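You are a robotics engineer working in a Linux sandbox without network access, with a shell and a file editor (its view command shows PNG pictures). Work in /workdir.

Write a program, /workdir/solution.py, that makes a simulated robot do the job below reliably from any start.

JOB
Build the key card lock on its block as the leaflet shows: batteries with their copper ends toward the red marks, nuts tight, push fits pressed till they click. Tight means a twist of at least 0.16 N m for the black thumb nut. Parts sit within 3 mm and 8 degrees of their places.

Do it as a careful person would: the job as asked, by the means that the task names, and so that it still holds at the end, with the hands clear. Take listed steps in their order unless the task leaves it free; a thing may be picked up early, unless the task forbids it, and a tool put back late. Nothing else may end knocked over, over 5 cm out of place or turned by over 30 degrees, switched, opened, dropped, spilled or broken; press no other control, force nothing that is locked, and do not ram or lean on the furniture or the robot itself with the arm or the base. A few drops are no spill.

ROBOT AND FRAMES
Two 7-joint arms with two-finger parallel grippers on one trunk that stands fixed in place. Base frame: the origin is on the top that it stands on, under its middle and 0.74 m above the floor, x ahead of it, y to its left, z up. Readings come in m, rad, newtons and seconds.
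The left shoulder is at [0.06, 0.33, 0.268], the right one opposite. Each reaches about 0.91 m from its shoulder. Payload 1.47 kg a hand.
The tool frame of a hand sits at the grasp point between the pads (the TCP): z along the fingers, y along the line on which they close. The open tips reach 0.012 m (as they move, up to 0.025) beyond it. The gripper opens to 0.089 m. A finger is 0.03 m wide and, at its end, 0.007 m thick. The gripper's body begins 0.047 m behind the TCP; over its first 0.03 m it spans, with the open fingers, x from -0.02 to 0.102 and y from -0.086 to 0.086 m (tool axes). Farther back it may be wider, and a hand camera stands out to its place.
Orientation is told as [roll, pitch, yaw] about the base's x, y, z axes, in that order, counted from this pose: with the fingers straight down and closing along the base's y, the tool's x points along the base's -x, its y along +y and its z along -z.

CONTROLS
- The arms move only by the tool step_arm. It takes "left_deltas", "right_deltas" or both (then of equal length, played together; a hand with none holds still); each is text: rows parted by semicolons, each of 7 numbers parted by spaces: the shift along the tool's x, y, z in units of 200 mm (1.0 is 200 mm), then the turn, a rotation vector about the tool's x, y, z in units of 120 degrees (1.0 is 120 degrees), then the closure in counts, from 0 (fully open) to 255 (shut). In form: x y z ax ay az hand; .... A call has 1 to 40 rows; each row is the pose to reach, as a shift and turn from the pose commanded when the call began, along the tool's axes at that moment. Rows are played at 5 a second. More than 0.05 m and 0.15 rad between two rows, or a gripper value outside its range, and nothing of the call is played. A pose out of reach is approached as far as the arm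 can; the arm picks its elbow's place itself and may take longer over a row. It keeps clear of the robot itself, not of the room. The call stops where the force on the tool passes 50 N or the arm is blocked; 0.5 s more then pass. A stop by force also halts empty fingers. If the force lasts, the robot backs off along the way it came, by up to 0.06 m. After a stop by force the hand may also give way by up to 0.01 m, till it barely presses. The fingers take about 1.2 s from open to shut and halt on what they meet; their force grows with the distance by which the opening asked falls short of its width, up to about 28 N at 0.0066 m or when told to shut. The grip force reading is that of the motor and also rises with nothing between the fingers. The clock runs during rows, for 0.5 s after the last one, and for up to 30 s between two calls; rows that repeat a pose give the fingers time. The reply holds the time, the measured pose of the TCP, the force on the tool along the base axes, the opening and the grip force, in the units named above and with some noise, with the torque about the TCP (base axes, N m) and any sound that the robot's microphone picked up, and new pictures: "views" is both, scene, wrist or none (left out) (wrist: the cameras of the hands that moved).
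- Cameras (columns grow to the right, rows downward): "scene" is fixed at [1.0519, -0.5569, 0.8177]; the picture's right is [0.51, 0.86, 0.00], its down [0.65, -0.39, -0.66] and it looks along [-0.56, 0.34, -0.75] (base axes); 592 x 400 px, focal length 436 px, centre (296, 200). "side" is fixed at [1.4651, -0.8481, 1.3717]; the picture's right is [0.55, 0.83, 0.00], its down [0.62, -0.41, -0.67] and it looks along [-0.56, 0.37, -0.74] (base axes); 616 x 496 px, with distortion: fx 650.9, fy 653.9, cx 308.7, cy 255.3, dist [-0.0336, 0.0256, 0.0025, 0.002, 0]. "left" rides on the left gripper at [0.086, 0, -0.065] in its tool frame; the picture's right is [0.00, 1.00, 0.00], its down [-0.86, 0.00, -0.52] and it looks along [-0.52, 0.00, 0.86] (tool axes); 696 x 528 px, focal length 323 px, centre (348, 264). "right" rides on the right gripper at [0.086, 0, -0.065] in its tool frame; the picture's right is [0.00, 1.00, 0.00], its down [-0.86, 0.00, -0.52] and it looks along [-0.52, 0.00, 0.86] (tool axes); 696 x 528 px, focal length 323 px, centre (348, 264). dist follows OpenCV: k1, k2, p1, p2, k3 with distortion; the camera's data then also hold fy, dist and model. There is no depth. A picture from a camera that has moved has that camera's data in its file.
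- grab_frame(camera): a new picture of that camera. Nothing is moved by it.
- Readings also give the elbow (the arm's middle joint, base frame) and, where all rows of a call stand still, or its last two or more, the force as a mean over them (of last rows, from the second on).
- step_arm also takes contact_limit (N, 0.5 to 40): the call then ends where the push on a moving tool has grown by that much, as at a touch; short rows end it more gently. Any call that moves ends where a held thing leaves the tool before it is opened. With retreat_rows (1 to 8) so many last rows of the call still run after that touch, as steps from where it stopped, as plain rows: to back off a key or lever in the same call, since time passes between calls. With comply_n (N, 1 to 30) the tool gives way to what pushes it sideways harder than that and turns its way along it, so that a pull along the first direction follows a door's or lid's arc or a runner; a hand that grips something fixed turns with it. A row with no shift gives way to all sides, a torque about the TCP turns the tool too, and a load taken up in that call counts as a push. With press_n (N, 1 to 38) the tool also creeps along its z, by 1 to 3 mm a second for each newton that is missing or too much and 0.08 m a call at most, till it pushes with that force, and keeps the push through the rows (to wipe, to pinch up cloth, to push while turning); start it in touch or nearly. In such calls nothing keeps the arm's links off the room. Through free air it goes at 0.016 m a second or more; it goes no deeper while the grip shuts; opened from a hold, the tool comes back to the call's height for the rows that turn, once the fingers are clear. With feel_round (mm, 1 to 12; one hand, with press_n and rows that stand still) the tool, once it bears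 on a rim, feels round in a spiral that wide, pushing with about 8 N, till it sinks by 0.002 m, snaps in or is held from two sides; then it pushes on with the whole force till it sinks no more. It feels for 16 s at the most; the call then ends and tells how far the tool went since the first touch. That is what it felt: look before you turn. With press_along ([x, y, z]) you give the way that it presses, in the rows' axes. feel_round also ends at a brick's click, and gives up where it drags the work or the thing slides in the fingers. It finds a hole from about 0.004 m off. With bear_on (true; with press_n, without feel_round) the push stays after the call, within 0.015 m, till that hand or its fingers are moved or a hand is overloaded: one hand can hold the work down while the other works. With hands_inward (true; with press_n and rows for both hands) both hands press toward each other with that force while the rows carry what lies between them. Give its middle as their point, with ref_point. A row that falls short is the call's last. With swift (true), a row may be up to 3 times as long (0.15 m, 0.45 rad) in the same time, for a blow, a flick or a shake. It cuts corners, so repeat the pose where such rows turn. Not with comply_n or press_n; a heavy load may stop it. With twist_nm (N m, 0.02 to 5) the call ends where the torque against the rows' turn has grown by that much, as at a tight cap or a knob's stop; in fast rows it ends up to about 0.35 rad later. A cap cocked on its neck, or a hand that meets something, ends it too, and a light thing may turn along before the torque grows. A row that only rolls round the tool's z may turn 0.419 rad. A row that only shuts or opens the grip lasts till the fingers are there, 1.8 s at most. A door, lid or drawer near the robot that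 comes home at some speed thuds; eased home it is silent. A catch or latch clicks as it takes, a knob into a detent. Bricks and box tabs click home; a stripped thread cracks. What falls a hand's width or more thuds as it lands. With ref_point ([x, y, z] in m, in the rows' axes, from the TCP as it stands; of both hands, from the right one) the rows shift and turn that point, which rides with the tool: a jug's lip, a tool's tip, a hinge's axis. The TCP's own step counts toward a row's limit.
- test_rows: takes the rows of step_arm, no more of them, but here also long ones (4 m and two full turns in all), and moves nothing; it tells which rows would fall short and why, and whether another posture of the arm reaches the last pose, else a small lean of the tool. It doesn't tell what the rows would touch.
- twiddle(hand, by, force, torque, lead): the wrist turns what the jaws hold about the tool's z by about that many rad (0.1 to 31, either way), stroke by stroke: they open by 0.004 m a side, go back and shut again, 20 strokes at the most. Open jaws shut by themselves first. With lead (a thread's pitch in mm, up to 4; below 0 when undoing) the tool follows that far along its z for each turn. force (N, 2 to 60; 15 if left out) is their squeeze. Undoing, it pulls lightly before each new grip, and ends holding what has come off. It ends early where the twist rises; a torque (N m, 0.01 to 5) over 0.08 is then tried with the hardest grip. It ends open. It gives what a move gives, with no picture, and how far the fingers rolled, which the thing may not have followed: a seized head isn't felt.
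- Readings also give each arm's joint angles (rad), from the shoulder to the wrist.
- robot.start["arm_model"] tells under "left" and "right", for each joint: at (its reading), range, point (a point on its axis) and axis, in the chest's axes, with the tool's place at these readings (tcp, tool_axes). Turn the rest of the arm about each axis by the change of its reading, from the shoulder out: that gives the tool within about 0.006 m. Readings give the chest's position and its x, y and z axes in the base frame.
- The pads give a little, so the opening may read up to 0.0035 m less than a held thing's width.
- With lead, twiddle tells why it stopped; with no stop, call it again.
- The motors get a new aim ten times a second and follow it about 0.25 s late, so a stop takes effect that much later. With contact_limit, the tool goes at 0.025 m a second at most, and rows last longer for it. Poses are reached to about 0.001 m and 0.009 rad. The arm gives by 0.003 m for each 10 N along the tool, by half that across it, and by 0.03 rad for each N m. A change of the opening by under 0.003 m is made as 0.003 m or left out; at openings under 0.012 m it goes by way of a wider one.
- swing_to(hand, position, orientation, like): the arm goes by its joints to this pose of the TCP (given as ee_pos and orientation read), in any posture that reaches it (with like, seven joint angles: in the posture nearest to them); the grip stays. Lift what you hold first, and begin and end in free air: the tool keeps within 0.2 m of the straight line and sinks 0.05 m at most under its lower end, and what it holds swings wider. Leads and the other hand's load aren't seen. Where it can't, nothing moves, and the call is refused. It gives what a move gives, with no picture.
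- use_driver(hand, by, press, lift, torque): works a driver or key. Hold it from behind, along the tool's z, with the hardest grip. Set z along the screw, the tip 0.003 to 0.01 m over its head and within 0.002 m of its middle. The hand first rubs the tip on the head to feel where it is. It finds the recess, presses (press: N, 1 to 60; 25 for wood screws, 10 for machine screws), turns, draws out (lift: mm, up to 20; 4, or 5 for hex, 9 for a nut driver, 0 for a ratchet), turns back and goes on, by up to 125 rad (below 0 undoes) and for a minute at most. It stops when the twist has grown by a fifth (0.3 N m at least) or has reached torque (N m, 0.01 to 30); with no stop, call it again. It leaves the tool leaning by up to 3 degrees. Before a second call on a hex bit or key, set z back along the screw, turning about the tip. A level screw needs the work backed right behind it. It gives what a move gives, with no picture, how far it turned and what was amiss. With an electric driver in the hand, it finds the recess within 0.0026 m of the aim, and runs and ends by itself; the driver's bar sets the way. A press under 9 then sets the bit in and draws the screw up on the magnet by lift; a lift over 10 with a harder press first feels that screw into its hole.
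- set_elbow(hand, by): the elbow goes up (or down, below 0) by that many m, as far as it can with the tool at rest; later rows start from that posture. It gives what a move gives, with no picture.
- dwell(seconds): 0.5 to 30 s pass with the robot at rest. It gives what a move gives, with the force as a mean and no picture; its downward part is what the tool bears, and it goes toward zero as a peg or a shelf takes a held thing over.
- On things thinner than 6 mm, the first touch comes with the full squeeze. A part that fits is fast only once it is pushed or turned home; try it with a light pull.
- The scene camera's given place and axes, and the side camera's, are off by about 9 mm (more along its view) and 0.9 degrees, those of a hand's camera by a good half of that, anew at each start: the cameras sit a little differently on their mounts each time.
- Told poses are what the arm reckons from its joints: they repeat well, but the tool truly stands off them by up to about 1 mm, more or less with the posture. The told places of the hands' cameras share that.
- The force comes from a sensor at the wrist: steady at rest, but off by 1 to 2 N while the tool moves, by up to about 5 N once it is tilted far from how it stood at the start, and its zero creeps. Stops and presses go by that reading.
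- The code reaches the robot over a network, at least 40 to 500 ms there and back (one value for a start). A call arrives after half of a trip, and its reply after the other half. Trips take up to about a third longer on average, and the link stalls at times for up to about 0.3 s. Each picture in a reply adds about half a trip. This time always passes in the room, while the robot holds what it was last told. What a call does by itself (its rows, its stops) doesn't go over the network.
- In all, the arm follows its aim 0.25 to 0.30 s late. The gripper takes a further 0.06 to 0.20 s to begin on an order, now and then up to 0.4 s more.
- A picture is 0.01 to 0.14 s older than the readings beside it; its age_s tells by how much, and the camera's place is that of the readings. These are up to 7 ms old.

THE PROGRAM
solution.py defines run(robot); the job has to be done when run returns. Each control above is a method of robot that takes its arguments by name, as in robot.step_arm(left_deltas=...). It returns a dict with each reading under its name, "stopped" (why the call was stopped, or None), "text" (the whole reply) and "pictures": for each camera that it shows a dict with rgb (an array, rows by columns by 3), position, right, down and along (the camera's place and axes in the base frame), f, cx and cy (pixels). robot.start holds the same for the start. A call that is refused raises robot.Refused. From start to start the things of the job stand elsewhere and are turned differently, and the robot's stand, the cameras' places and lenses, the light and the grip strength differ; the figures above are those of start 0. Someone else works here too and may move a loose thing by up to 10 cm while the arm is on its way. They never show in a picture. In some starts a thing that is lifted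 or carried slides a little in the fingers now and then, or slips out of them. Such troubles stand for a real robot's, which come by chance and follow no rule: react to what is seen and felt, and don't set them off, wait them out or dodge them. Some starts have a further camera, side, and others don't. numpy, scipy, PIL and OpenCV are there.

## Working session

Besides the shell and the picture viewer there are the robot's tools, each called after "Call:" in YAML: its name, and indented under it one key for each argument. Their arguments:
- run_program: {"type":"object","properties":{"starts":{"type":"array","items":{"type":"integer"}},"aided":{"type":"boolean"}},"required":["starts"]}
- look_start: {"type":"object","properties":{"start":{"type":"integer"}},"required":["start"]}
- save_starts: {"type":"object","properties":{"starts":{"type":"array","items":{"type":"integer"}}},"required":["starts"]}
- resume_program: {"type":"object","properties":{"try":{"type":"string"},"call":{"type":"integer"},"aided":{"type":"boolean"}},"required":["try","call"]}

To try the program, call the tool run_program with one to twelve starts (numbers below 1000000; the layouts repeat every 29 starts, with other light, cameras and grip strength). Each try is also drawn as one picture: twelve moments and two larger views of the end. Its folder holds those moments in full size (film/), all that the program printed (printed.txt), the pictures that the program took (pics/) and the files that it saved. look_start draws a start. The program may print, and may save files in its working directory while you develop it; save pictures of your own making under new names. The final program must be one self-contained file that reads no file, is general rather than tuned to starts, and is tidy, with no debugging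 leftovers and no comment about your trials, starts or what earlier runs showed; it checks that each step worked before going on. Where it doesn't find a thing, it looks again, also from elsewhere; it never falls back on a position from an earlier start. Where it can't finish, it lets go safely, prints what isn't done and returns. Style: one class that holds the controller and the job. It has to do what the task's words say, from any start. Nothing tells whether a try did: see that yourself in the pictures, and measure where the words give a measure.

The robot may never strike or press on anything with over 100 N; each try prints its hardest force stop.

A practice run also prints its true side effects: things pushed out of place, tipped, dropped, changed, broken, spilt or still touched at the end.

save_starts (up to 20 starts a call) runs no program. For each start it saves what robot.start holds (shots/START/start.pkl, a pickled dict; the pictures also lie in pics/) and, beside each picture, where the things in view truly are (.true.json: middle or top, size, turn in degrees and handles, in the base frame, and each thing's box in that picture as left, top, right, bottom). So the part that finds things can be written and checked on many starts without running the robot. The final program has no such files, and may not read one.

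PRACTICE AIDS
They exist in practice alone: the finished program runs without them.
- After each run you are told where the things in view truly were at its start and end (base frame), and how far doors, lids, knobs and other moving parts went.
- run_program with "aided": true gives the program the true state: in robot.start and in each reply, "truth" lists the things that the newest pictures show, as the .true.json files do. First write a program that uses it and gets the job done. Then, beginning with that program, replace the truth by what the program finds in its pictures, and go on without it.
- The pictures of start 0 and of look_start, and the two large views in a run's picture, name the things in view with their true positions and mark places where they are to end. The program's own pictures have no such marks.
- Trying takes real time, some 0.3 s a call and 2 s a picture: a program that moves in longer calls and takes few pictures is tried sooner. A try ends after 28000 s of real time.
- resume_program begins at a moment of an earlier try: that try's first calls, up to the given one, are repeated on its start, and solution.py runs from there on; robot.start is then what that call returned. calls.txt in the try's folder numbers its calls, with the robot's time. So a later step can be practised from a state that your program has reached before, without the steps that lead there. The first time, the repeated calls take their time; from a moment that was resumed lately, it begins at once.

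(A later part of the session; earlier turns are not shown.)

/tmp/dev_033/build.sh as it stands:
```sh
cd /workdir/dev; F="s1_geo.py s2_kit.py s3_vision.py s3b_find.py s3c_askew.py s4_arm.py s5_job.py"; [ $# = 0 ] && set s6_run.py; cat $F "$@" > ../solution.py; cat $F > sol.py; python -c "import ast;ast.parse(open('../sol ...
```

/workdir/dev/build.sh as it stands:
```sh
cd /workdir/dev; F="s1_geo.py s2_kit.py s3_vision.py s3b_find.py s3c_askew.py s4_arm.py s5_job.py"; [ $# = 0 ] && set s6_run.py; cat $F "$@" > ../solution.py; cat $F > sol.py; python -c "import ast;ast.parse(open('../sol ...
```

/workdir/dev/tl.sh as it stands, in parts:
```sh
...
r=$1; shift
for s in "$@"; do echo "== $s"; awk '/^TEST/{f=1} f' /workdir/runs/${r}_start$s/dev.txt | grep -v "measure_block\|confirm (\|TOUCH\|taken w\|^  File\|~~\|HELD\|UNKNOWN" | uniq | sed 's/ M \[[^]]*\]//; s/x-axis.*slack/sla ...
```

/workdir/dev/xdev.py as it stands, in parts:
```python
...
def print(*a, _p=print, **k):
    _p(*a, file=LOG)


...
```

```bash
cd /workdir && sh dev/build.sh && cat dev/t5.py dev/lg.sh && for n in 226 227 228 231 254; do echo "=== $n"; grep -E "^(TEST|TROUBLE|MOUNTED|FAILED|SHUNT|DRAG|INSPECT|END|Traceback)|UNKNOWN" runs/035_start$n/dev.txt | sed -E 's/ tool \(.*//; s/guess \([^)]*\)//; s/ size.*//; s/([0-9])\.[0-9][0-9]([ )|])/\1\2/g' | cut -c1-150; done
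```

```text
import sys,re
for n in sys.argv[2:]:
    print('\n==',n,end=''); on=False; t=0
    for l in open(f'/workdir/runs/{sys.argv[1]}_start{n}/dev.txt'):
        l=l.strip(); o=None
        r=lambda s:re.sub(r'(-?\d+\.\d*)',lambda m:'%.0f'%float(m[1]),s).replace('-0','0').replace(' | ','|')
        if l.startswith('TEST'): on=True; w=l.split(); o='\n'+(w[1]+' ')*(w[1]!='mount')+w[2]+':'
        elif not on: continue
        elif l.startswith('touch'): t+=1
        elif l.startswith('DROP'): o='drop'+r(l[l.index('('):l.index('|')]).strip()+')'
        elif l.startswith('INSPECT'):
            m=re.search(r'cpu (\S+/\S+).*(\(.*\))',l); o='I'+(m[1].replace('0.','.')+r(m[2])*(float(m[1].split('/')[1])>0.9) if m else '-')
        elif l.startswith('PLAN none'): o='n'
        elif l.startswith('PLAN'): o='P'+re.search(r'lean (\S+)',l)[1]
        elif l.startswith('DRAG'): o='DRAG'
        elif l.startswith('Looking again'): o='!'+' '.join(l.split()[5:8]).rstrip('.') if 'dropped' not in l else None
        elif l.startswith(('MOUNTED','FAILED')): o=l.split()[0]
        if o:
            if t>3: print(f' t{t}',end='')
            t=0; print(o if o=='n' else ' '+o,end='')
# lg.sh RUN START 'from-regex' ['to-regex']: filtered dev log
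awk "/$3/{f=1} f&&/${4:-ZZZZ}/&&n++>=0&&!/$3/{exit} f" /workdir/runs/$1_start$2/dev.txt | grep -v -e "fitted" -e "CHECKPOINT" -e FORGET -e "^Looking" -e "TOUCH *$" | sed -E 's/([0-9]\.[0-9])[0-9]+/\1/g; s/-0\.0/0/g; s/ 0\.0/ 0/g; s/  +/ /g' | cut -c1-170
=== 226
TEST mount holder [(-125, -67, 62)] 77 s
TROUBLE the holder was dropped at call 60
    UNKNOWN holder [-134  -64.9    20.  ] yaw 6 tilt 90
INSPECT holder call 104  31 s cpu 0.63/1.13=1 0.69/1.10=1 0.69/1.09=1 (-134 -57 19 | -6 124 -124)
SHUNT cover (0 -117 -0 | -0 0 0)
TROUBLE the cover had to be slid aside at call 115
TROUBLE the holder has something in the way of the fingers at call 149
    UNKNOWN holder [-133  -65   20.03] yaw 6 tilt 90
INSPECT holder call 193  27 s cpu 0.73/1.29=1 0.73/1.27=1 0.71/1.17=1 (-134 -56 19 | 89 4 4)
DRAG holder (-134 -56 19 | 89 4 4)
TROUBLE the holder had to be slid clear at call 199
    UNKNOWN holder [-131  -91.8     8.38] yaw 6 tilt 180
INSPECT holder call 239  36 s cpu 0.72/1.33=1 0.71/1.34=1 0.71/1.27=1 (-131 -92 15 | -179 -8 -0)
TROUBLE the holder had to be set down for a better grip at call 254
    UNKNOWN holder [-244 -159    8.29] yaw 45 tilt 180
INSPECT holder call 298  36 s cpu 0.81/1.44=1 0.81/1.44=1 0.81/1.44=1 (-245 -160 15 | -68 166 -0)
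TROUBLE the holder had to be set down for a better grip at call 317
    UNKNOWN holder [-244 -117   17.16] yaw -85 tilt 9
INSPECT holder call 357  35 s cpu 0.87/1.31=1 0.88/1.31=1 0.72/1.17=1 (-244 -116 9 | 7 5 -85)
    UNKNOWN battery [-243  -82    7.27] yaw -0 tilt 15
INSPECT battery call 369  7 s cpu 0.81/0.96=0 0.81/0.96=0 0.81/0.95=0 (-244 -87 12 | -135 -0 0)
MOUNTED holder
TEST mount battery [(-100, -67, 62)] 810 s
TROUBLE the battery was dropped at call 406
    UNKNOWN battery [-90.3  -61   7.03] yaw 167 tilt 18
INSPECT battery call 450  10 s cpu 0.94/1.63=1 0.94/1.53=1 0.94/1.52=1 (-91 -61 0 | 0 0 166)
MOUNTED battery
TEST mount reader [(-60, -67, 66)] 951 s
TROUBLE the reader had to be set down for a better grip at call 492
    UNKNOWN reader [-230.8    35    7.16] yaw -0 tilt 13
INSPECT reader call 536  14 s cpu 0.78/1.09=1 0.78/1.09=1 0.78/1.09=1 (-228 35 -3 | -0 -13 -0)
TROUBLE the reader was dropped at call 550
    UNKNOWN reader [-28 -63  14.18] yaw -2 tilt 138
INSPECT reader call 590  10 s cpu 0.73/1.10=1 0.73/1.10=1 0.73/1.10=1 (-29 -70 23 | -138 2 -1)
SHUNT battery (-90 -62 -0 | 0 0 166)
DRAG reader (-29 -70 23 | -138 2 -1)
TROUBLE the reader had to be slid clear at call 596
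    UNKNOWN reader [-28.5  -62  14.  ] yaw -0 tilt 141
INSPECT reader call 640  11 s cpu 0.71/1.05=1 0.71/1.05=1 0.71/1.04=1 (-28 -71 23 | -140 -0 -0)
SHUNT battery (-90 -62 -0 | -0 -0 166)
DRAG reader (-28 -71 23 | -140 -0 -0)
TROUBLE the reader had to be slid clear at call 646
    UNKNOWN reader [-27 -64  14.07] yaw -0 tilt 142
INSPECT reader call 686  10 s cpu 0.72/1.07=1 0.73/1.06=1 0.72/1.06=1 (-28 -71 23 | -139 0 -1)
SHUNT battery (-90 -62 -0 | -0 0 166)
DRAG reader (-28 -71 23 | -139 0 -1)
TROUBLE the reader had to be slid clear at call 692
    UNKNOWN reader [-27 -64  14.07] yaw -0 tilt 142
INSPECT reader call 736  11 s cpu 0.74/1.11=1 0.75/1.11=1 0.71/1.07=1 (-28 -69 23 | -142 -0 -0)
SHUNT battery (-90 -61 0 | 0 -0 166)
DRAG reader (-28 -69 23 | -142 -0 -0)
TROUBLE the reader had to be slid clear at call 742
    UNKNOWN reader [-27 -63  14.3 ] yaw -0 tilt 143
INSPECT reader call 782  10 s cpu 0.74/1.08=1 0.71/1.05=1 0.69/1.04=1 (-27 -70 23 | -143 0 0)
SHUNT battery (-90 -62 -0 | -0 -0 166)
DRAG reader (-27 -70 23 | -143 0 0)
TROUBLE the reader had to be slid clear at call 788
    UNKNOWN reader [-27 -64  14.1 ] yaw -0 tilt 143
INSPECT reader call 832  10 s cpu 0.75/1.11=1 0.74/1.11=1 0.75/1.11=1 (-27 -69 23 | -143 -0 -0)
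DRAG reader (-27 -69 23 | -143 -0 -0)
TROUBLE the reader had to be slid clear at call 838
    UNKNOWN reader [-26 -63  14.3 ] yaw -0 tilt 144
FAILED reader TimeoutError()
END 1643.4
=== 227
TEST mount reader [(-40, -67, 66)] 78 s
TROUBLE the reader was dropped at call 65
    UNKNOWN reader [-73 -72  17.  ] yaw -63 tilt 105
INSPECT reader call 109  14 s cpu 0.70/1.05=1 0.70/1.01=0 0.70/1.01=0 (-78 -62 20 | 102 -60 79)
INSPECT reader call 145  14 s cpu 0.70/1.06=1 0.70/1.06=1 0.70/1.01=0 (-78 -62 20 | 102 -60 79)
SHUNT cover (-0 -117 0 | -0 0 0)
TROUBLE the cover had to be slid aside at call 156
TROUBLE the reader had to be set down for a better grip at call 199
    UNKNOWN reader [-226   35    7.43] yaw -1 tilt 13
INSPECT reader call 243  13 s cpu 0.71/1.08=1 0.71/1.08=1 0.71/1.08=1 (-223 34 -3 | -0 -13 -0)
MOUNTED reader
TEST mount motor [(15, -67, 66)] 462 s
SHUNT cover (-0 -153 0 | -0 0 -0)
TROUBLE the cover is not where it was at call 274
    UNKNOWN cover [   0 -154   17.04] yaw 0 tilt 0
INSPECT motor call 318  50 s cpu 0.66/1.10=1 0.66/1.10=1 0.66/1.10=1 (-60 -199 0 | 0 0 68)
    UNKNOWN cover [   0 -154   17.26] yaw 0 tilt 0
INSPECT cover call 330  31 s cpu 0.80/1.34=1 0.80/1.33=1 0.80/1.33=1 (0 -154 0 | 0 0 0)
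SHUNT cover (0 -154 0 | 0 0 0)
TROUBLE the cover is not where it was at call 337
    UNKNOWN cover [   0 -154   17.26] yaw 0 tilt 0
INSPECT cover call 377  31 s cpu 0.80/1.35=1 0.80/1.34=1 0.80/1.34=1 (-0 -153 -0 | 0 0 0)
SHUNT cover (-0 -153 -0 | 0 0 0)
TROUBLE the cover is not where it was at call 384
    UNKNOWN cover [  -0.5  -154   16.85] yaw 0 tilt 0
INSPECT cover call 428  29 s cpu 0.80/1.36=1 0.80/1.35=1 0.80/1.35=1 (0 -153 0 | -0 0 0)
SHUNT cover (0 -153 0 | -0 0 0)
TROUBLE the cover is not where it was at call 435
    UNKNOWN cover [  -0 -154   17.07] yaw 0 tilt 0
INSPECT motor call 475  46 s cpu 0.64/1.07=1 0.64/1.06=1 0.62/0.97=0 (-60 -199 0 | 0 0 67)
    UNKNOWN cover [   0 -154   17.18] yaw 0 tilt 0
INSPECT cover call 487  27 s cpu 0.79/1.35=1 0.79/1.33=1 0.79/1.33=1 (0 -153 0 | -0 0 0)
SHUNT cover (0 -153 0 | -0 0 0)
TROUBLE the cover had to be slid aside at call 498
TROUBLE the motor was dropped at call 544
    UNKNOWN motor [ 22 -66   9.08] yaw -84 tilt 0
INSPECT motor call 584  13 s cpu 0.67/1.03=1 0.63/0.98=0 0.71/0.95=0 (23 -65 0 | -0 0 -82)
SHUNT cover (0 -105 1 | 0 -0 0)
TROUBLE the cover had to be slid aside at call 595
MOUNTED motor
TEST mount follower [(150, -67, 62)] 1172 s
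TROUBLE the follower is not where it was at call 660
    UNKNOWN follower [228  28   6.99] yaw -42 tilt 0
INSPECT follower call 704  8 s cpu 0.77/1.42=1 0.77/1.42=1 0.77/1.42=1 (231 25 -0 | -0 0 -42)
TROUBLE the follower was dropped at call 718
    UNKNOWN follower [ 137 -104.9     7.01] yaw 61 tilt 180
INSPECT follower call 758  13 s cpu 0.80/1.37=1 0.80/1.30=1 0.80/1.30=1 (139 -100 12 | -154 -91 0)
TROUBLE the follower had to be set down for a better grip at call 774
    UNKNOWN follower [-228   35    6.98] yaw 46 tilt 180
INSPECT follower call 818  10 s cpu 0.79/1.45=1 0.79/1.45=1 0.79/1.44=1 (-223 39 13 | 165 70 0)
TROUBLE the follower had to be set down for a better grip at call 837
    UNKNOWN follower [-233   29   18.29] yaw -0 tilt 90
INSPECT follower call 877  9 s cpu 0.73/1.30=1 0.73/1.30=1 0.54/1.11=0 (-233 22 13 | -75 60 63)
TROUBLE the follower had to be set down for a better grip at call 892
    UNKNOWN follower [-231   31    7.05] yaw 47 tilt 0
INSPECT follower call 936  10 s cpu 0.79/1.43=1 0.79/1.43=1 0.79/1.43=1 (-228 35 0 | 0 0 47)
MOUNTED follower
END 1647.8
=== 228
TEST mount reader [(-40, -67, 66)] 74 s
TROUBLE the reader is not where it was at call 50
    UNKNOWN reader [-113 -211    7.  ] yaw 3 tilt 13
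INSPECT reader call 94  20 s cpu 0.76/1.21=1 0.76/1.21=1 0.76/1.21=1 (-109 -210 -3 | 0 -13 2)
TROUBLE the reader was dropped at call 108
    UNKNOWN reader [-28.9  -63  14.04] yaw -1 tilt 142
INSPECT reader call 148  17 s cpu 0.77/1.14=1 0.75/1.14=1 0.74/1.14=1 (-27 -71 24 | -140 0 -0)
SHUNT cover (-0 -117 0 | -0 0 -0)
TROUBLE the cover had to be slid aside at call 159
DRAG reader (-27 -71 24 | -140 0 -0)
TROUBLE the reader had to be slid clear at call 197
    UNKNOWN reader [-30 -64  14.07] yaw -1 tilt 147
INSPECT reader call 237  11 s cpu 0.73/1.16=1 0.71/1.15=1 0.71/1.15=1 (-29 -71 23 | -147 -0 -1)
DRAG reader (-29 -71 23 | -147 -0 -1)
TROUBLE the reader had to be slid clear at call 243
    UNKNOWN reader [-30 -65  14.05] yaw 0 tilt 148
INSPECT reader call 287  12 s cpu 0.71/1.18=1 0.71/1.18=1 0.70/1.18=1 (-28 -72 24 | -145 -0 -0)
DRAG reader (-28 -72 24 | -145 -0 -0)
TROUBLE the reader had to be slid clear at call 293
    UNKNOWN reader [-30 -65  13.88] yaw 0 tilt 149
INSPECT reader call 333  11 s cpu 0.71/1.15=1 0.64/1.10=1 0.65/1.09=1 (-29 -71 24 | -147 -0 -1)
DRAG reader (-29 -71 24 | -147 -0 -1)
TROUBLE the reader had to be slid clear at call 339
    UNKNOWN reader [-30 -65  14.04] yaw 0 tilt 150
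INSPECT reader call 383  12 s cpu 0.68/1.14=1 0.67/1.14=1 0.63/1.07=1 (-28 -72 23 | -147 0 0)
DRAG reader (-28 -72 23 | -147 0 0)
TROUBLE the reader had to be slid clear at call 389
    UNKNOWN reader [-30 -65  13.99] yaw 0 tilt 150
INSPECT reader call 429  12 s cpu 0.74/1.22=1 0.74/1.22=1 0.74/1.22=1 (-28 -72 23 | -148 0 -0)
DRAG reader (-28 -72 23 | -148 0 -0)
TROUBLE the reader had to be slid clear at call 435
    UNKNOWN reader [-30 -65  13.86] yaw 0 tilt 151
FAILED reader TimeoutError()
TEST mount motor [(15, -67, 66)] 725 s
SHUNT cover (-19 -153 0 | -0 0 0)
TROUBLE the cover is not where it was at call 446
    UNKNOWN cover [ -20 -152   16.87] yaw 0 tilt 0
    UNKNOWN reader [-30 -65  13.86] yaw 0 tilt 151
INSPECT reader call 490  21 s cpu 0.67/1.14=1 0.66/1.12=1 0.57/0.86=0 (-28 -72 23 | -149 0 0)
    UNKNOWN cover [ -19 -151   17.  ] yaw 0 tilt 0
INSPECT cover call 502  27 s cpu 0.79/1.37=1 0.79/1.37=1 0.79/1.37=1 (-18 -152 0 | -0 0 0)
SHUNT cover (-18 -152 0 | -0 0 0)
TROUBLE the cover is not where it was at call 509
    UNKNOWN cover [ -19 -151   17.  ] yaw 0 tilt 0
INSPECT cover call 549  26 s cpu 0.80/1.38=1 0.80/1.38=1 0.80/1.38=1 (-18 -152 0 | -0 0 0)
SHUNT cover (-18 -152 0 | -0 0 0)
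TROUBLE the cover is not where it was at call 556
    UNKNOWN cover [ -19 -152   17.04] yaw 0 tilt 0
INSPECT cover call 600  26 s cpu 0.77/1.34=1 0.77/1.34=1 0.77/1.34=1 (-18 -152 0 | -0 0 0)
SHUNT cover (-18 -152 0 | -0 0 0)
TROUBLE the cover is not where it was at call 607
    UNKNOWN cover [ -20 -152   17.17] yaw 0 tilt 0
INSPECT cover call 647  27 s cpu 0.79/1.38=1 0.79/1.38=1 0.79/1.38=1 (-17 -152 0 | -0 0 0)
SHUNT cover (-17 -152 0 | -0 0 0)
TROUBLE the cover is not where it was at call 654
    UNKNOWN cover [ -19 -152   17.1 ] yaw 0 tilt 0
INSPECT cover call 698  27 s cpu 0.79/1.37=1 0.79/1.37=1 0.79/1.37=1 (-17 -152 0 | -0 0 0)
SHUNT cover (-17 -152 0 | -0 0 0)
TROUBLE the cover is not where it was at call 705
    UNKNOWN cover [ -19 -152   17.15] yaw 0 tilt 0
INSPECT cover call 745  27 s cpu 0.79/1.38=1 0.79/1.38=1 0.79/1.38=1 (-18 -152 0 | -0 0 0)
SHUNT cover (-18 -152 0 | -0 0 0)
TROUBLE the cover is not where it was at call 752
    UNKNOWN cover [ -19 -151   17.1 ] yaw 0 tilt 0
INSPECT cover call 796  27 s cpu 0.78/1.37=1 0.78/1.37=1 0.78/1.37=1 (-18 -152 0 | -0 0 0)
SHUNT cover (-18 -152 0 | -0 0 0)
TROUBLE the cover is not where it was at call 803
    UNKNOWN cover [ -20 -152   17.11] yaw 0 tilt 0
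INSPECT cover call 843  26 s cpu 0.78/1.36=1 0.78/1.36=1 0.78/1.36=1 (-18 -151 0 | -0 0 0)
SHUNT cover (-18 -151 0 | -0 0 0)
TROUBLE the cover is not where it was at call 850
    UNKNOWN cover [ -20 -151   17.05] yaw 0 tilt 0
FAILED motor TimeoutError()
TEST mount follower [(150, -67, 62)] 1512 s
TROUBLE the follower was dropped at call 868
    UNKNOWN follower [ 169 -107   10.97] yaw 105 tilt 90
    UNKNOWN cover [ -20 -151   17.05] yaw 0 tilt 0
INSPECT follower call 912  17 s cpu 0.47/1.12=0 0.47/1.12=0 0.47/1.12=0 (163 -104 12 | -12 89 12)
INSPECT follower call 948  17 s cpu 0.78/1.40=1 0.62/1.23=1 0.62/1.17=1 (163 -104 13 | 80 68 98)
    UNKNOWN cover [ -20 -152   17.15] yaw 0 tilt 0
INSPECT cover call 960  27 s cpu 0.79/1.38=1 0.79/1.37=1 0.79/1.37=1 (-18 -152 0 | -0 0 0)
TROUBLE the follower had to be set down for a better grip at call 976
    UNKNOWN follower [-233   32    7.22] yaw 151 tilt 0
FAILED follower TimeoutError()
END 1763.1
=== 231
TEST mount holder [(-125, -67, 62)] 75 s
TROUBLE the holder was dropped at call 60
    UNKNOWN holder [-133  -69   21.  ] yaw -4 tilt 68
INSPECT holder call 104  38 s cpu 0.73/1.11=1 0.41/0.62=0 0.39/0.75=0 (-133 -77 18 | -68 1 -3)
SHUNT cover (-0 -117 0 | -0 0 0)
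TROUBLE the cover had to be slid aside at call 115
    UNKNOWN holder [-133  -78    8.26] yaw -1 tilt 0
INSPECT holder call 155  36 s cpu 0.89/1.53=1 0.89/1.52=1 0.89/1.52=1 (-133 -79 0 | -0 0 -0)
TROUBLE the holder had to be set down for a better grip at call 170
    UNKNOWN holder [-244 -160    8.27] yaw 0 tilt 0
INSPECT holder call 214  34 s cpu 0.89/1.58=1 0.89/1.58=1 0.89/1.58=1 (-243 -160 0 | 0 0 -0)
MOUNTED holder
TEST mount battery [(-100, -67, 62)] 491 s
TROUBLE the battery was dropped at call 251
    UNKNOWN battery [-106  -76    7.17] yaw -178 tilt 34
INSPECT battery call 295  12 s cpu 0.96/1.64=1 0.96/1.63=1 0.96/1.63=1 (-105 -83 9 | 2 -141 -108)
MOUNTED battery
TEST mount reader [(-60, -67, 66)] 637 s
TROUBLE the reader had to be set down for a better grip at call 338
    UNKNOWN reader [-231   34    6.89] yaw 0 tilt 13
INSPECT reader call 382  16 s cpu 0.70/1.04=1 0.70/1.04=1 0.70/1.04=1 (-226 35 -3 | 0 -13 0)
TROUBLE the reader was dropped at call 396
    UNKNOWN reader [-104  -94   14.2 ] yaw -108 tilt 141
INSPECT reader call 436  10 s cpu 0.60/0.90=0 0.60/0.90=0 0.49/0.59=0 (-110 -92 23 | -89 121 -45)
INSPECT reader call 468  8 s cpu 0.54/0.77=0 0.27/0.26=0 0.26/0.25=0 (-111 -93 23 | -89 121 -44)
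INSPECT reader call 480  21 s cpu 0.82/1.26=1 0.89/1.33=1 0.77/1.21=1 (99 7 122 | -62 103 61)
    UNKNOWN reader [-104.6   -95   14.1 ] yaw -108 tilt 141
TROUBLE the reader is not where it was at call 484
    UNKNOWN reader [-104.6   -95   14.1 ] yaw -108 tilt 141
INSPECT reader call 528  7 s cpu []
INSPECT reader call 564  8 s cpu 0.50/0.76=0 0.20/0.35=0 0.20/0.35=0 (-111 -92 22 | -89 121 -44)
INSPECT reader call 576  29 s cpu 0.82/0.69=0 0.52/0.67=0 0.42/0.55=0 (263 53 66 | -28 122 111)
INSPECT reader call 588  45 s cpu 0.40/0.66=0 0.44/0.61=0 0.39/0.60=0 (167 205 -11 | -13 -8 -115)
SHUNT cover (-0 -145 0 | -0 0 0)
TROUBLE the cover had to be slid aside at call 599
    UNKNOWN reader [-96 -95   9.17] yaw -105 tilt 180
INSPECT reader call 639  11 s cpu 0.75/1.33=1 0.75/1.31=1 0.75/1.31=1 (-95 -96 20 | 109 -142 -0)
TROUBLE the reader had to be set down for a better grip at call 654
    UNKNOWN reader [-231   34   17.19] yaw -1 tilt 105
INSPECT reader call 698  8 s cpu 0.58/0.71=0 0.30/0.17=-0 0.23/0.23=-0 (-241 35 19 | 141 -1 109)
INSPECT reader call 734  7 s cpu 0.51/0.64=0 0.51/0.64=0 0.49/0.52=-0 (-241 35 19 | 142 -0 110)
INSPECT reader call 746  7 s cpu 0.59/0.72=0 0.59/0.72=0 0.46/0.43=-0 (-241 35 19 | 142 -0 110)
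INSPECT reader call 758  18 s cpu 0.29/0.46=-0 0.27/0.43=-0 0.30/0.32=-0 (32 160 19 | 69 -85 54)
INSPECT reader call 770  10 s cpu 0.16/0.28=-0 0.16/0.27=-0 0.17/0.15=-0 (-48 -153 30 | -18 -3 -155)
    UNKNOWN reader [-231   35   17.18] yaw -1 tilt 105
TROUBLE the reader is not to be seen at call 770
    UNKNOWN reader [-231   35   17.18] yaw -1 tilt 105
INSPECT reader call 810  9 s cpu 0.55/0.73=0 0.55/0.73=0 0.55/0.70=0 (-241 35 20 | 141 -0 109)
INSPECT reader call 842  28 s cpu 0.52/0.67=0 0.50/0.66=0 0.42/0.56=0 (289 239 19 | -91 -70 -71)
INSPECT reader call 854  37 s cpu 0.52/0.63=0 0.42/0.56=0 0.54/0.43=0 (40 275 -3 | 20 -0 173)
INSPECT reader call 866  16 s cpu 0.52/0.60=0 0.55/0.59=0 0.55/0.59=0 (223 169 34 | 89 -72 69)
INSPECT reader call 878  9 s cpu 0.70/0.89=0 0.70/0.89=0 0.70/0.89=0 (-241 34 20 | -142 -0 -110)
TROUBLE the reader had to be set down for a better grip at call 893
    UNKNOWN reader [-233   34    7.23] yaw -180 tilt 13
FAILED reader TimeoutError()
END 1848.0
=== 254
TEST mount holder [(-125, -67, 62)] 82 s
TROUBLE the holder was dropped at call 63
    UNKNOWN holder [-114  -61   20.  ] yaw 4 tilt 90
INSPECT holder call 107  45 s cpu 0.71/1.28=1 0.64/1.15=1 0.71/1.02=1 (-114 -69 19 | -89 -2 2)
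SHUNT cover (0 -116 0 | -0 -0 -0)
TROUBLE the cover had to be slid aside at call 118
DRAG holder (-114 -69 19 | -89 -2 2)
TROUBLE the holder had to be slid clear at call 152
    UNKNOWN holder [-114  -89    7.99] yaw 4 tilt 0
INSPECT holder call 196  34 s cpu 0.89/1.47=1 0.89/1.44=1 0.89/1.44=1 (-113 -89 -0 | -0 -0 3)
TROUBLE the holder is not where it was at call 200
    UNKNOWN holder [-84 -80   8.  ] yaw 4 tilt 0
INSPECT holder call 240  39 s cpu 0.91/1.44=1 0.91/1.37=1 0.89/1.26=1 (-84 -79 0 | -0 -0 4)
TROUBLE the holder slipped out at call 251
    UNKNOWN holder [-176.4  -100   20.16] yaw 9 tilt 58
INSPECT holder call 295  32 s cpu 0.83/1.29=1 0.61/0.94=0 0.33/0.76=0 (-175 -106 16 | -57 -4 8)
TROUBLE the holder had to be set down for a better grip at call 310
    UNKNOWN holder [-245 -159.6     8.32] yaw 45 tilt 0
INSPECT holder call 350  30 s cpu 0.94/1.54=1 0.94/1.54=1 0.94/1.54=1 (-244 -159 0 | -0 -0 44)
MOUNTED holder
TEST mount battery [(-100, -67, 62)] 741 s
TROUBLE the battery was dropped at call 388
    UNKNOWN battery [-104  -98.4     6.99] yaw 170 tilt 74
INSPECT battery call 432  9 s cpu 0.94/1.62=1 0.93/1.61=1 0.93/1.58=1 (-104 -98 -0 | -0 0 169)
MOUNTED battery
TEST mount reader [(-60, -67, 66)] 869 s
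TROUBLE the reader had to be set down for a better grip at call 473
    UNKNOWN reader [233.7   35   6.62] yaw -0 tilt 13
INSPECT reader call 517  15 s cpu 0.89/1.41=1 0.89/1.41=1 0.89/1.41=1 (235 35 -3 | -0 -13 -0)
TROUBLE the reader was dropped at call 532
    UNKNOWN battery [-105 -104    7.1 ] yaw 170 tilt 119
    UNKNOWN reader [-75 -87  11.11] yaw -40 tilt 17
INSPECT reader call 572  12 s cpu 0.81/1.16=1 0.81/1.16=1 0.81/1.16=1 (-77 -90 0 | -17 0 -40)
    UNKNOWN battery [-105 -104    7.02] yaw 170 tilt 119
TROUBLE the reader had to be set down for a better grip at call 588
    UNKNOWN reader [232  34   7.16] yaw -47 tilt 13
INSPECT reader call 632  15 s cpu 0.85/1.36=1 0.85/1.36=1 0.85/1.36=1 (234 32 -3 | -5 -12 -46)
MOUNTED reader
TEST mount motor [(15, -67, 66)] 1200 s
TROUBLE the motor was dropped at call 670
    UNKNOWN motor [ 25 -72   8.17] yaw -85 tilt 90
INSPECT motor call 714  9 s cpu 0.84/1.35=1 0.86/1.30=1 0.86/1.30=1 (27 -80 8 | -77 63 77)
TROUBLE the motor had to be set down for a better grip at call 729
    UNKNOWN motor [234  34   8.16] yaw -88 tilt 90
INSPECT motor call 769  11 s cpu 0.91/1.47=1 0.91/1.47=1 0.91/1.47=1 (234 26 8 | -69 69 69)
TROUBLE the motor had to be set down for a better grip at call 784
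    UNKNOWN motor [234  28   9.15] yaw 91 tilt 0
INSPECT motor call 828  10 s cpu 0.90/1.42=1 0.90/1.42=1 0.90/1.42=1 (234 27 0 | -0 0 91)
MOUNTED motor
END 1532.9
```

```bash
cd /workdir && cat > dev/sm.sh <<'E'
# sm.sh RUN starts: short summary of the mishaps of an aided run
r=$1; shift; for n in "$@"; do echo "=== $n"; grep -E "^(TEST|TROUBLE|MOUNTED|FAILED|SHUNT|DRAG|INSPECT|END|Traceback)|UNKNOWN" /workdir/runs/${r}_start$n/dev.txt | python3 -c "
import sys,re
last=[]
for l in sys.stdin:
    l=re.sub(r' tool \(.*| guess \([^)]*\) \d+ s cpu| size.*|TROUBLE the | at call|call ','',l.strip())
    l=re.sub(r'(\S+/\S+=\S+)( \S+/\S+=\S+)*',lambda m:m[1].replace('0.','.').replace('.',','),l)
    l=re.sub(r' +',' ',re.sub(r'-?\d+\.\d*',lambda m:'%d'%round(float(m[0])),l)).replace('INSPECT','I').replace('UNKNOWN','?').replace('had to be ','').replace(' for a better grip','')
    k=re.sub(r'\d\b','',l)
    if l[0]=='?' and k in last[-4:]: continue
    if l[0]=='?': last.append(k)
    print('\n'*l.startswith('TEST')+l,end='; ')
print()"; done
E
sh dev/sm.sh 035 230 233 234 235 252
```

```text
=== 230

TEST mount cover [None] 67 s; MOUNTED cover; 
TEST put nut0 [(1, 0, 0), -20, -130, 20, 0] 125 s; ? nut [ -19 -133 11] yaw -10 tilt 87; 
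TEST flip nut1 [90, -125] 152 s; I nut 111 ,82/1,52=1,46 (90 -122 11 | 69 -70 68); FAILED nut1 RuntimeError('the nut has something in the way of the fingers'); 
TEST mount nut [None] 217 s; I nut 131 ,82/1,49=1,41 (89 -122 11 | 69 -69 69); DRAG nut (25 -200 0 | 0 0 10); nut slid clear 137; I nut 181 ,81/1,45=1,38 (-16 -127 11 | 77 64 -77); nut set down 196; ? nut [ -93 -117 7] yaw -134 tilt 0; I nut 236 ,97/1,73=1,73 (-92 -117 0 | 0 0 142); MOUNTED nut; 
TEST mount nut [None] 639 s; nut set down 286; ? nut [ 9 -131 7] yaw 178 tilt 0; I nut 330 ,96/1,74=1,74 (10 -130 0 | 0 0 -66); MOUNTED nut; 
TEST mount turn [0] 941 s; turn was dropped 388; ? turn [ 186 -176 9] yaw 160 tilt 121; I turn 432 ,77/1,15=1,12 (183 -186 15 | 27 150 77); turn set down 447; ? turn [ 9 -129 8] yaw -180 tilt 121; I turn 487 ,80/1,19=1,17 (11 -139 16 | 1 159 83); turn has something in the way of the fingers 493; ? turn [ 10 -129 9] yaw -180 tilt 121; I turn 537 ,80/1,21=1,18 (12 -139 16 | 1 160 83); DRAG turn (12 -139 16 | 1 160 83); turn slid clear 543; ? turn [ 18 -134 12] yaw -175 tilt 96; I turn 583 ,48/,75=,72 (10 -136 17 | 76 100 50); I turn 615 ,85/1,14=1,12 (21 -146 14 | -27 -114 -95); DRAG turn (21 -146 14 | -27 -114 -95); turn slid clear 621; ? turn [ 9 -130 9] yaw -178 tilt 121; I turn 665 ,76/1,18=1,15 (11 -140 16 | 3 -159 -82); turn has something in the way of the fingers 671; I turn 711 ,80/1,21=1,19 (11 -140 16 | 2 -159 -82); DRAG turn (11 -140 16 | 2 -159 -82); turn slid clear 717; ? turn [ 10 -130 9] yaw -177 tilt 121; I turn 761 ,80/1,20=1,18 (10 -140 15 | 3 -159 -82); turn has something in the way of the fingers 767; I turn 807 ,82/1,23=1,20 (11 -140 16 | 4 -159 -82); DRAG turn (11 -140 16 | 4 -159 -82); turn slid clear 813; FAILED turn TimeoutError(); END 1597; 
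=== 233

TEST mount cover [None] 76 s; MOUNTED cover; 
TEST put nut0 [(1, 0, 0), -20, -130, 20, 0] 152 s; ? nut [ -19 -131 11] yaw 21 tilt 87; 
TEST flip nut1 [90, -125] 181 s; I nut 122 ,75/1,35=1,32 (86 -123 11 | 91 -53 90); ? motor [ -31 -156 9] yaw 86 tilt 0; FAILED nut1 RuntimeError('no plan for the set-up'); 
TEST mount nut [None] 244 s; nut is not where it was 128; I motor 172 ,71/1,15=1,15 (-32 -157 0 | 0 0 86); I nut 184 ,67/1,08=,83 (-17 -138 11 | -54 -78 -54); I nut 220 ,70/1,19=1,13 (-21 -126 11 | 84 -59 84); nut set down 239; ? nut [-111 -116 7] yaw 177 tilt 0; I nut 279 ,90/1,56=1,56 (-109 -116 0 | 0 0 40); MOUNTED nut; 
TEST mount nut [None] 754 s; nut set down 331; ? nut [ 73 -140 7] yaw -48 tilt 0; I nut 375 ,91/1,60=1,60 (74 -141 0 | 0 0 57); nut slipped out 384; ? nut [ 77 -142 7] yaw -52 tilt 0; I nut 424 ,93/1,60=1,60 (75 -143 0 | 0 0 6); MOUNTED nut; 
TEST mount turn [0] 1156 s; turn was dropped 468; ? turn [ 167 -210 12] yaw 20 tilt 0; I turn 512 ,80/1,22=1,22 (166 -211 0 | 0 0 22); MOUNTED turn; END 1282; 
=== 234

TEST mount follower [0] 68 s; follower was dropped 58; ? follower [244 -41 11 ] yaw 17 tilt 90; I follower 102 ,86/1,56=1,54 (247 -33 12 | 91 0 27); follower set down 118; ? follower [-230 36 12] yaw -17 tilt 90; I follower 158 ,79/1,38=1,36 (-224 40 14 | 85 -31 5); follower set down 173; ? follower [-227 34 7] yaw -73 tilt 0; I follower 217 ,88/1,52=1,52 (-226 29 0 | 0 0 -73); MOUNTED follower; 
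TEST mount spindle [0] 390 s; spindle was dropped 254; ? spindle [ 222 -126 8] yaw -170 tilt 90; I spindle 298 ,69/1,00=,98 (218 -100 8 | 90 7 7); I spindle 334 ,66/,87=,82 (218 -100 8 | -9 123 -123); spindle is not where it was 338; ? spindle [ 210 -181 8] yaw 174 tilt 90; I spindle 378 ,70/1,24=1,22 (211 -155 8 | 73 67 -73); MOUNTED spindle; 
TEST mount cover [None] 634 s; MOUNTED cover; 
TEST mount lever [0] 666 s; lever was dropped 434; ? lever [306 -81 22] yaw -73 tilt 90; I lever 478 ,69/1,08=1,06 (271 -41 12 | -23 87 5); lever set down 494; ? lever [ -15 -132 11] yaw 149 tilt 90; I lever 534 ,76/1,25=1,23 (-69 -124 12 | -45 82 47); MOUNTED lever; 
TEST mount nut [0] 926 s; nut was dropped 591; ? nut [ 34 -187 7] yaw 2 tilt 0; I nut 635 ,95/1,73=1,73 (34 -186 0 | 0 0 155); MOUNTED nut; 
TEST mount nut [0] 1218 s; nut was dropped 678; ? nut [ 88 -212 7] yaw 10 tilt 0; I nut 722 ,96/1,72=1,72 (87 -212 0 | 0 0 160); MOUNTED nut; END 1519; 
=== 235

TEST mount follower [0] 77 s; follower was dropped 60; ? follower [217 -54 11 ] yaw 114 tilt 90; I follower 104 ,84/1,52=1,50 (210 -53 13 | 76 76 103); follower set down 120; ? follower [-233 33 7] yaw 157 tilt 0; I follower 160 ,84/1,44=1,44 (-238 36 0 | 0 0 157); MOUNTED follower; 
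TEST mount spindle [1] 358 s; spindle was dropped 219; ? spindle [120 -23 51] yaw -27 tilt 105; I spindle 263 ,45/,69=,58 (132 2 50 | 51 -79 51); I spindle 299 ,41/,55=,23 (175 -204 50 | 167 56 -4); I spindle 311 ,46/,56=,04 (-294 -28 9 | -64 -76 76); I spindle 323 ,25/,34=-,20 (-400 -130 9 | -7 15 26); I spindle 335 ,20/,38=-,30 (-197 -132 9 | 54 -78 54); spindle is not to be seen 335; I spindle 375 ,49/,73=,61 (129 1 48 | 89 -18 -18); I spindle 407 ,58/,82=,29 (-83 -15 103 | 3 140 -87); I spindle 419 ,45/,73=,22 (231 -199 125 | -139 -87 20); I spindle 431 ,30/,38=-,04 (125 -29 50 | -55 -77 -55); I spindle 443 ,33/,57=-,05 (-277 -28 9 | 0 -90 0); DRAG spindle (129 1 48 | 52 -79 52); spindle cannot be gripped where it seems to lie 443; ? spindle [119 -23 51] yaw -27 tilt 105; I spindle 487 ,51/,76=,53 (130 0 49 | 51 -79 51); I spindle 552 ,42/,71=,53 (110 -46 52 | -50 79 50); I spindle 584 ,48/,70=,18 (296 -235 8 | 126 -2 126); I spindle 596 ,42/,47=-,05 (-342 -37 9 | -8 90 8); I spindle 608 ,49/,72=,27 (-316 -73 92 | -121 12 121); I spindle 620 ,37/,64=,05 (-467 -138 -8 | 0 0 -14); DRAG spindle (110 -46 52 | -87 -55 -87); spindle slid clear 626; ? spindle [135 -44 48] yaw -48 tilt 90; I spindle 670 ,86/1,28=1,26 (153 -27 49 | 79 -48 -25); DRAG spindle (153 -27 49 | 34 -87 33); spindle slid clear 676; ? spindle [170 -61 8 ] yaw -88 tilt 91; I spindle 716 ,82/1,11=,96 (195 -59 9 | 2 -90 2); spindle set down 732; ? spindle [-231 33 8] yaw -89 tilt 90; I spindle 776 ,85/1,30=1,28 (-205 34 9 | -81 -64 81); MOUNTED spindle; 
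TEST mount cover [None] 1482 s; MOUNTED cover; 
TEST mount lever [0] 1516 s; lever was dropped 831; ? lever [ 347 -116 21] yaw -162 tilt 180; I lever 875 ,82/1,25=1,21 (332 -70 42 | 29 -178 0); lever set down 891; ? lever [ -18 -129 21] yaw -52 tilt 180; FAILED lever TimeoutError(); END 1654; 
=== 252

TEST mount follower [0] 69 s; follower was dropped 58; ? follower [242 -62 7 ] yaw 67 tilt 180; I follower 102 ,87/1,48=1,44 (243 -58 13 | -150 -100 0); follower set down 117; ? follower [251 7 7] yaw 50 tilt 180; I follower 157 ,89/1,56=1,53 (254 10 13 | -163 -77 0); follower set down 172; ? follower [250 5 7] yaw 81 tilt 180; I follower 216 ,89/1,53=1,49 (250 10 13 | -137 -117 0); follower has something in the way of the fingers 241; ? follower [249 4 7] yaw 81 tilt 180; I follower 284 ,88/1,53=1,49 (250 9 13 | -137 -117 0); DRAG follower (250 9 13 | -137 -117 0); follower has something in the way of the fingers 293; ? follower [249 4 7 ] yaw 81 tilt 180; I follower 340 ,89/1,53=1,49 (249 9 13 | -136 -118 0); DRAG follower (249 9 13 | -136 -118 0); follower has something in the way of the fingers 349; I follower 392 ,89/1,55=1,51 (249 9 13 | -137 -117 0); DRAG follower (249 9 13 | -137 -117 0); follower has something in the way of the fingers 405; I follower 452 ,88/1,51=1,48 (249 9 13 | -137 -116 0); DRAG follower (249 9 13 | -137 -116 0); follower set down 470; ? follower [257 1 18] yaw 89 tilt 90; ? lever [321 -89 21] yaw 0 tilt 0; I follower 513 ,80/1,41=1,39 (263 5 13 | -121 -12 122); ? lever [322 -85 21 ] yaw 1 tilt 0; follower has something in the way of the fingers 519; ? follower [257 4 18] yaw 90 tilt 90; FAILED follower TimeoutError(); 
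TEST mount spindle [0] 850 s; spindle was dropped 537; ? spindle [ 205 -135 8] yaw -18 tilt 90; I follower 581 ,80/1,43=1,41 (263 6 13 | -121 -11 122); ? spindle [ 205 -133 8 ] yaw -18 tilt 90; ? lever [322 -83 21] yaw 1 tilt 0; I spindle 593 ,79/1,08=1,06 (212 -110 8 | 80 -43 15); spindle was missed by the fingers 601; I spindle 641 ,73/,94=,67 (212 -110 8 | 80 -42 14); I spindle 673 ,43/,71=,17 (-75 161 0 | 0 0 -80); I spindle 685 ,59/1,01=,50 (-193 164 0 | 0 0 -40); I spindle 697 ,65/1,06=,54 (-174 302 11 | -117 38 -115); I spindle 709 ,31/,42=-,10 (48 18 56 | 0 0 -85); spindle was missed by the fingers 720; I spindle 767 ,76/,96=,57 (210 -110 8 | 50 104 -113); I spindle 803 ,77/,95=,72 (210 -111 8 | 89 27 -46); I spindle 815 ,59/1,16=,51 (-85 281 0 | -8 -90 -8); I spindle 827 ,54/,95=,38 (-232 276 8 | -8 -90 -8); spindle was missed by the fingers 838; ? spindle [ 205 -135 8] yaw -9 tilt 90; I spindle 881 ,74/,97=,82 (208 -110 8 | 45 105 -111); I spindle 913 ,80/,95=,60 (208 -110 8 | 31 -102 96); I spindle 925 ,62/,96=,44 (-118 271 8 | -5 -90 -5); spindle was missed by the fingers 936; I spindle 983 ,79/1,04=1,01 (208 -110 8 | 47 105 -113); spindle is not where it was 990; FAILED spindle TimeoutError(); END 1655; 
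```

```bash
cd /workdir && sh dev/lg.sh 035 252 'INSPECT follower call 216' 'INSPECT follower call 340' | grep -v "PLAN none" | cut -c1-220 | head -50; grep -n -B3 -A6 "50 N\|passed" runs/035_start252/dev.txt | cut -c1-400 | head -30
```

```text
INSPECT follower call 216 guess (250.7 10.5 12.9 | -137.6 -115.9 0) 7 s cpu 0.8/1.5=1.4 0.8/1.5=1.4 0.8/1.5=1.4 (249.8 10.1 12.9 | -136.6 -117.1 0)
 TRUE follower off by [0.7 0.1 0.5] yaw 0 tilt 180
PLAN follower right cost 1.6 lean 0/0 x-axis [ 0.1 0.9 -0. ] tip [-0. 0. 10.5] slack 18 0.2 s at 350 s
PLAN follower left cost 12.0 lean 53/23 x-axis [ 0.9 0. -0.3] tip [ 8.6 0. -1.9] slack 6 0.5 s at 350 s
PLAN follower right cost 4.4 lean 37/37 x-axis [ 0.7 0. -0.6] tip [0.9 0. 8.7] slack 18 2.4 s at 350 s
 235 calibrate_camera block moved (4.7 3.4 5.9 | -0.2 1.0 -1.0) share 0.7 at (481.2 -208.2 14.0 | -1.0 0.5 95.6)
 235 calibrate_camera block moved (-2.9 0.4 3.7 | -0.8 -0.1 -0.5) share 0.7 at (488.8 -209.2 11.7 | -0.4 -0.8 95.6)
 235 calibrate_camera block moved (1.9 -1.1 2.3 | 0.1 -0.6 -0.5) share 0.8 at (489.8 -201.7 10.4 | 0.6 -0.3 95.6)
 235 calibrate_camera block moved (1.8 0 4.0 | 0.7 0.3 0) share 0.8 at (482.5 -200.6 12.1 | 0.2 0.9 95.6)
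 235 calibrate_camera block moved (0.0 -0.2 0.2 | 0 0.1 0) share 0.8 at (485.7 -204.9 8.3 | -0.1 0 95.7)
 235 calibrate_camera block moved (0.6 0.1 -0.2 | 0 0 0) share 0.7 at (485.6 -204.8 7.8 | 0 0 95.7)
 235 calibrate_camera block moved (-0.6 -0.3 0.2 | 0 0.2 0) share 0.8 at (485.7 -204.9 8.2 | -0.2 0.1 95.7)
 235 calibrate_camera block moved (-0.2 0 0 | -0.1 0.1 0) share 0.8 at (485.8 -205.0 8.1 | -0.2 0 95.7)
CAL left (1.2 2.5 5.5 | 0.3 0.7 0.3) block (485.6 -204.8 8.0 | 0 0 95.7)
 confirm (0.2 -0.1 0 | 0 0 -1.1)
 TRUE follower off by [ 0.7 -0.1 0.5] yaw -1 tilt 180
TROUBLE the follower has something in the way of the fingers at call 241 tool (247.9 -1.4 35.6 | -103.1 -90.5 -50.8) q [ 0.4 1.0 0 1.0 0.3 1.8 -2.7]
 UNKNOWN follower [249.4 3.8 6.8] yaw 81 tilt 180 size [0.0, 0, 0]
 249 measure_block block moved (0.2 -0.1 -0.1 | 0 0 0) share 0.8 at (485.7 -204.6 7.8 | 0 0 95.7)
INSPECT follower call 284 guess (249.3 9.3 13.1 | -135.5 -118.4 0) 8 s cpu 0.8/1.5=1.4 0.8/1.5=1.4 0.8/1.5=1.4 (249.6 8.9 13.1 | -137.0 -116.6 0)
 TRUE follower off by [0.6 0.3 0.5] yaw 0 tilt 180
PLAN follower right cost 1.6 lean 0/0 x-axis [ 0.1 0.9 -0. ] tip [-0. 0. 10.5] slack 18 0.2 s at 456 s
PLAN follower left cost 10.9 lean 52/23 x-axis [ 0.9 -0. -0.3] tip [ 8.6 0. -1.9] slack 6 0.7 s at 456 s
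PLAN follower right cost 4.4 lean 37/38 x-axis [ 0.7 -0. -0.6] tip [0.9 0. 8.7] slack 18 3.2 s at 456 s
DRAG follower (249.6 8.9 13.1 | -137.0 -116.6 0)
 confirm (0.5 -0.1 0 | 0 0 -1.5)
 TRUE follower off by [ 0.4 -0.2 0.5] yaw -1 tilt 180
TROUBLE the follower has something in the way of the fingers at call 293 tool (247.7 -2.7 34.7 | -103.6 -90.4 -50.4) q [ 0.4 1.0 0 1.0 0.2 1.8 -2.7]
 UNKNOWN follower [249.2 3.7 7.1 ] yaw 81 tilt 180 size [0.0, 0, 0]
 301 measure_block block moved (0.0 -0.3 0 | 0 0 0) share 0.8 at (486.0 -204.5 7.9 | 0 0 95.7)
221-TROUBLE the follower has something in the way of the fingers at call 349 tool (246.02 -1.68 32.88 | -105.22 -89.61 -51.18) q [ 0.42  1.09  0.07  1.03  0.27  1.87 -2.76]
222-    UNKNOWN follower [249.21   4.13   6.98] yaw 81 tilt 180 size [0.037, 0.026, 0.013]
223-Looking again, since the follower has something in the way of the fingers.
224:    [352 step_arm] stopped in row 3 (left hand): the force on the tool passed its limit at 50 N (the readings are from after the stop); the commanded pose is now the measured one
225-    357 measure_block block moved (0.35 -0.51 -0.13 | 0.00 -0.02 -0.12) share 0.88 at (486.56 -204.15 7.87 | 0.02 -0.01 95.63)
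226-INSPECT follower call 392 guess (248.86 10.73 13.07 | -137.31 -116.37 0.02) 8 s cpu 0.89/1.55=1.51 0.89/1.55=1.51 0.89/1.55=1.51 (249.25 9.37 13.07 | -136.82 -116.94 0.02)
227-    TRUE follower off by [1.4 0.1 0.5] yaw 0 tilt 180
228-CHECKPOINT 392_follower call 392
229-PLAN none follower
230-PLAN follower right cost 1.69 lean 0/0 x-axis [ 0.16  0.99 -0.  ] tip [-0.   0.  10.5] slack 18 0.2 s at 631 s
```

```bash
cd /workdir && sh dev/lg.sh 035 230 'INSPECT turn call 487' 'INSPECT turn call 537' | grep -v "PLAN none" | head -20;  sh dev/lg.sh 035 230 'INSPECT nut call 111' 'TEST' | grep -v "PLAN none" | head -20; sh dev/lg.sh 035 252 'INSPECT spindle call 593' 'INSPECT spindle call 641' | grep -v "PLAN none" | head -20; sh dev/lg.sh 035 227 'TEST mount motor' 'INSPECT' | grep -v "PLAN none" | head
```

```text
INSPECT turn call 487 guess (10.9 -139.3 15.7 | 0 159.8 82.7) 7 s cpu 0.8/1.1=1.1 0.7/1.1=1.1 0.8/1.1=1.1 (11.4 -139.2 15.7 | 1.4 159.4 82.5)
 TRUE turn off by [-1.2 0.7 -0.1] yaw 1 tilt 121
PLAN turn right cost 4.4 lean 2/2 x-axis [0 -1. 0] tip [ 0. -3.5 16.7] slack 18 0.1 s at 1094 s
PLAN turn right cost 8.8 lean 43/38 x-axis [-0. -0.7 -0.6] tip [ 0. -0.4 3.3] slack 18 1.7 s at 1094 s
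PLAN turn right cost 0.5 lean 0/0 x-axis [ 1. -0. -0.] tip [ 0. 0. 10.7] slack 18 0.1 s at 1094 s
 confirm (0.2 0.4 0.6 | 0 0 0)
 TRUE turn off by [-1. -0.1 -0.1] yaw 1 tilt 121
TROUBLE the turn has something in the way of the fingers at call 493 tool (11.4 -118.1 51.2 | 101.7 -103.0 39.3) q [ 0.4 0.6 0 1.6 -0.7 1.1 2.3]
 UNKNOWN turn [ 10.3 -129.3 9.1] yaw -180 tilt 121 size [0.0, 0, 0]
 501 measure_block block moved (-0.1 0.2 -0.1 | 0 0 0) share 0.9 at (587.5 -145.7 7.9 | 0 0 4.9)
INSPECT nut call 111 guess (90.0 -118.2 10.7 | 74.9 0 0) 8 s cpu 0.8/1.5=1.4 0.8/1.5=1.4 0.8/1.5=1.4 (89.5 -121.8 10.9 | 68.5 -69.7 68.3)
 TRUE nut off by [-1.1 0.3 -0.1] yaw -88 tilt 87
 UNKNOWN nut [ -18.5 -133.2 11.0] yaw -10 tilt 87 size [0.0, 0, 0]
PLAN nut right cost 11.1 lean 38/38 x-axis [-0.7 0. -0.6] tip [0.6 0. 5.0] slack 18 0.8 s at 194 s
 confirm (0.0 0.8 0 | 0.7 0 0)
 TRUE nut off by [-0.3 0.3 -0.1] yaw -89 tilt 87
FAILED nut1 RuntimeError('the nut has something in the way of the fingers')
INSPECT spindle call 593 guess (211.1 -85.6 70.6 | 37.8 -7.2 -72.9) 7 s cpu 0.7/1.0=1.0 0.7/1.0=1.0 0.7/1.0=1.0 (212.0 -110.3 8.3 | 79.8 -43.1 15.0)
 TRUE spindle off by [ 0.9 1.1 -0.3] yaw 1 tilt 90
 UNKNOWN lever [321.8 -83.4 20.8] yaw 1 tilt 0 size [0.0, 0.1, 0]
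PLAN spindle right cost 0.3 lean 0/0 x-axis [-0.3 -0.9 0] tip [-5.2 0. 42. ] slack 18 0.1 s at 948 s
PLAN spindle right cost 0.4 lean 0/0 x-axis [-0. -1. 0] tip [-5.2 0. 42. ] slack 18 0.5 s at 948 s
PLAN spindle right cost 4.9 lean 15/75 x-axis [-0.2 -0. 0.9] tip [-1.4 0. 41.6] slack 18 0.7 s at 948 s
 confirm (0.0 -1.8 0.2 | 0 0 0)
 TRUE spindle off by [-0.8 1.9 -0.3] yaw 90 tilt 90
 confirm (0 1.7 -1.3 | 1.6 0 0)
TROUBLE the spindle was missed by the fingers at call 601 tool (199.9 -151.4 28.2 | -104.6 145.9 0.4) q [ 0.5 0.8 0 1.3 0 0.9 0.7]
 UNKNOWN spindle [ 206.7 -134.1 7.9 ] yaw -18 tilt 90 size [0.0, 0, 0]
 UNKNOWN lever [321.8 -83.4 20.8] yaw 1 tilt 0 size [0.0, 0.1, 0]
 609 measure_block block moved (0.2 0.1 0.1 | 0 0 0) share 0.8 at (489.1 -203.9 8.1 | 0 0 95.2)
TEST mount motor [(15, -67, 66)] 462 s
SHUNT cover (-0.6 -153.4 0.2 | -0.2 0.2 0)
PLAN cover right cost 0.1 lean 0/0 x-axis [ 1. -0. -0.] tip [-0. 0. 11.] slack 18 0.1 s at 462 s
 confirm (0.0 -0.3 0 | 0 0 0.2)
 TRUE cover off by [ 0.6 -0.8 -0.5] yaw -0 tilt 0
TROUBLE the cover is not where it was at call 274 tool (0 -153.2 32.7 | 179.6 0.6 -0.3) q [0 0.4 0 2.0 0 0.6 0]
 UNKNOWN cover [ 0.1 -154.4 17.0] yaw 0 tilt 0 size [0.3, 0, 0]
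 282 measure_block block moved (0.0 0.1 -0.2 | 0 0 0) share 0.8 at (576.2 -197.4 7.7 | 0 0 0.9)
```

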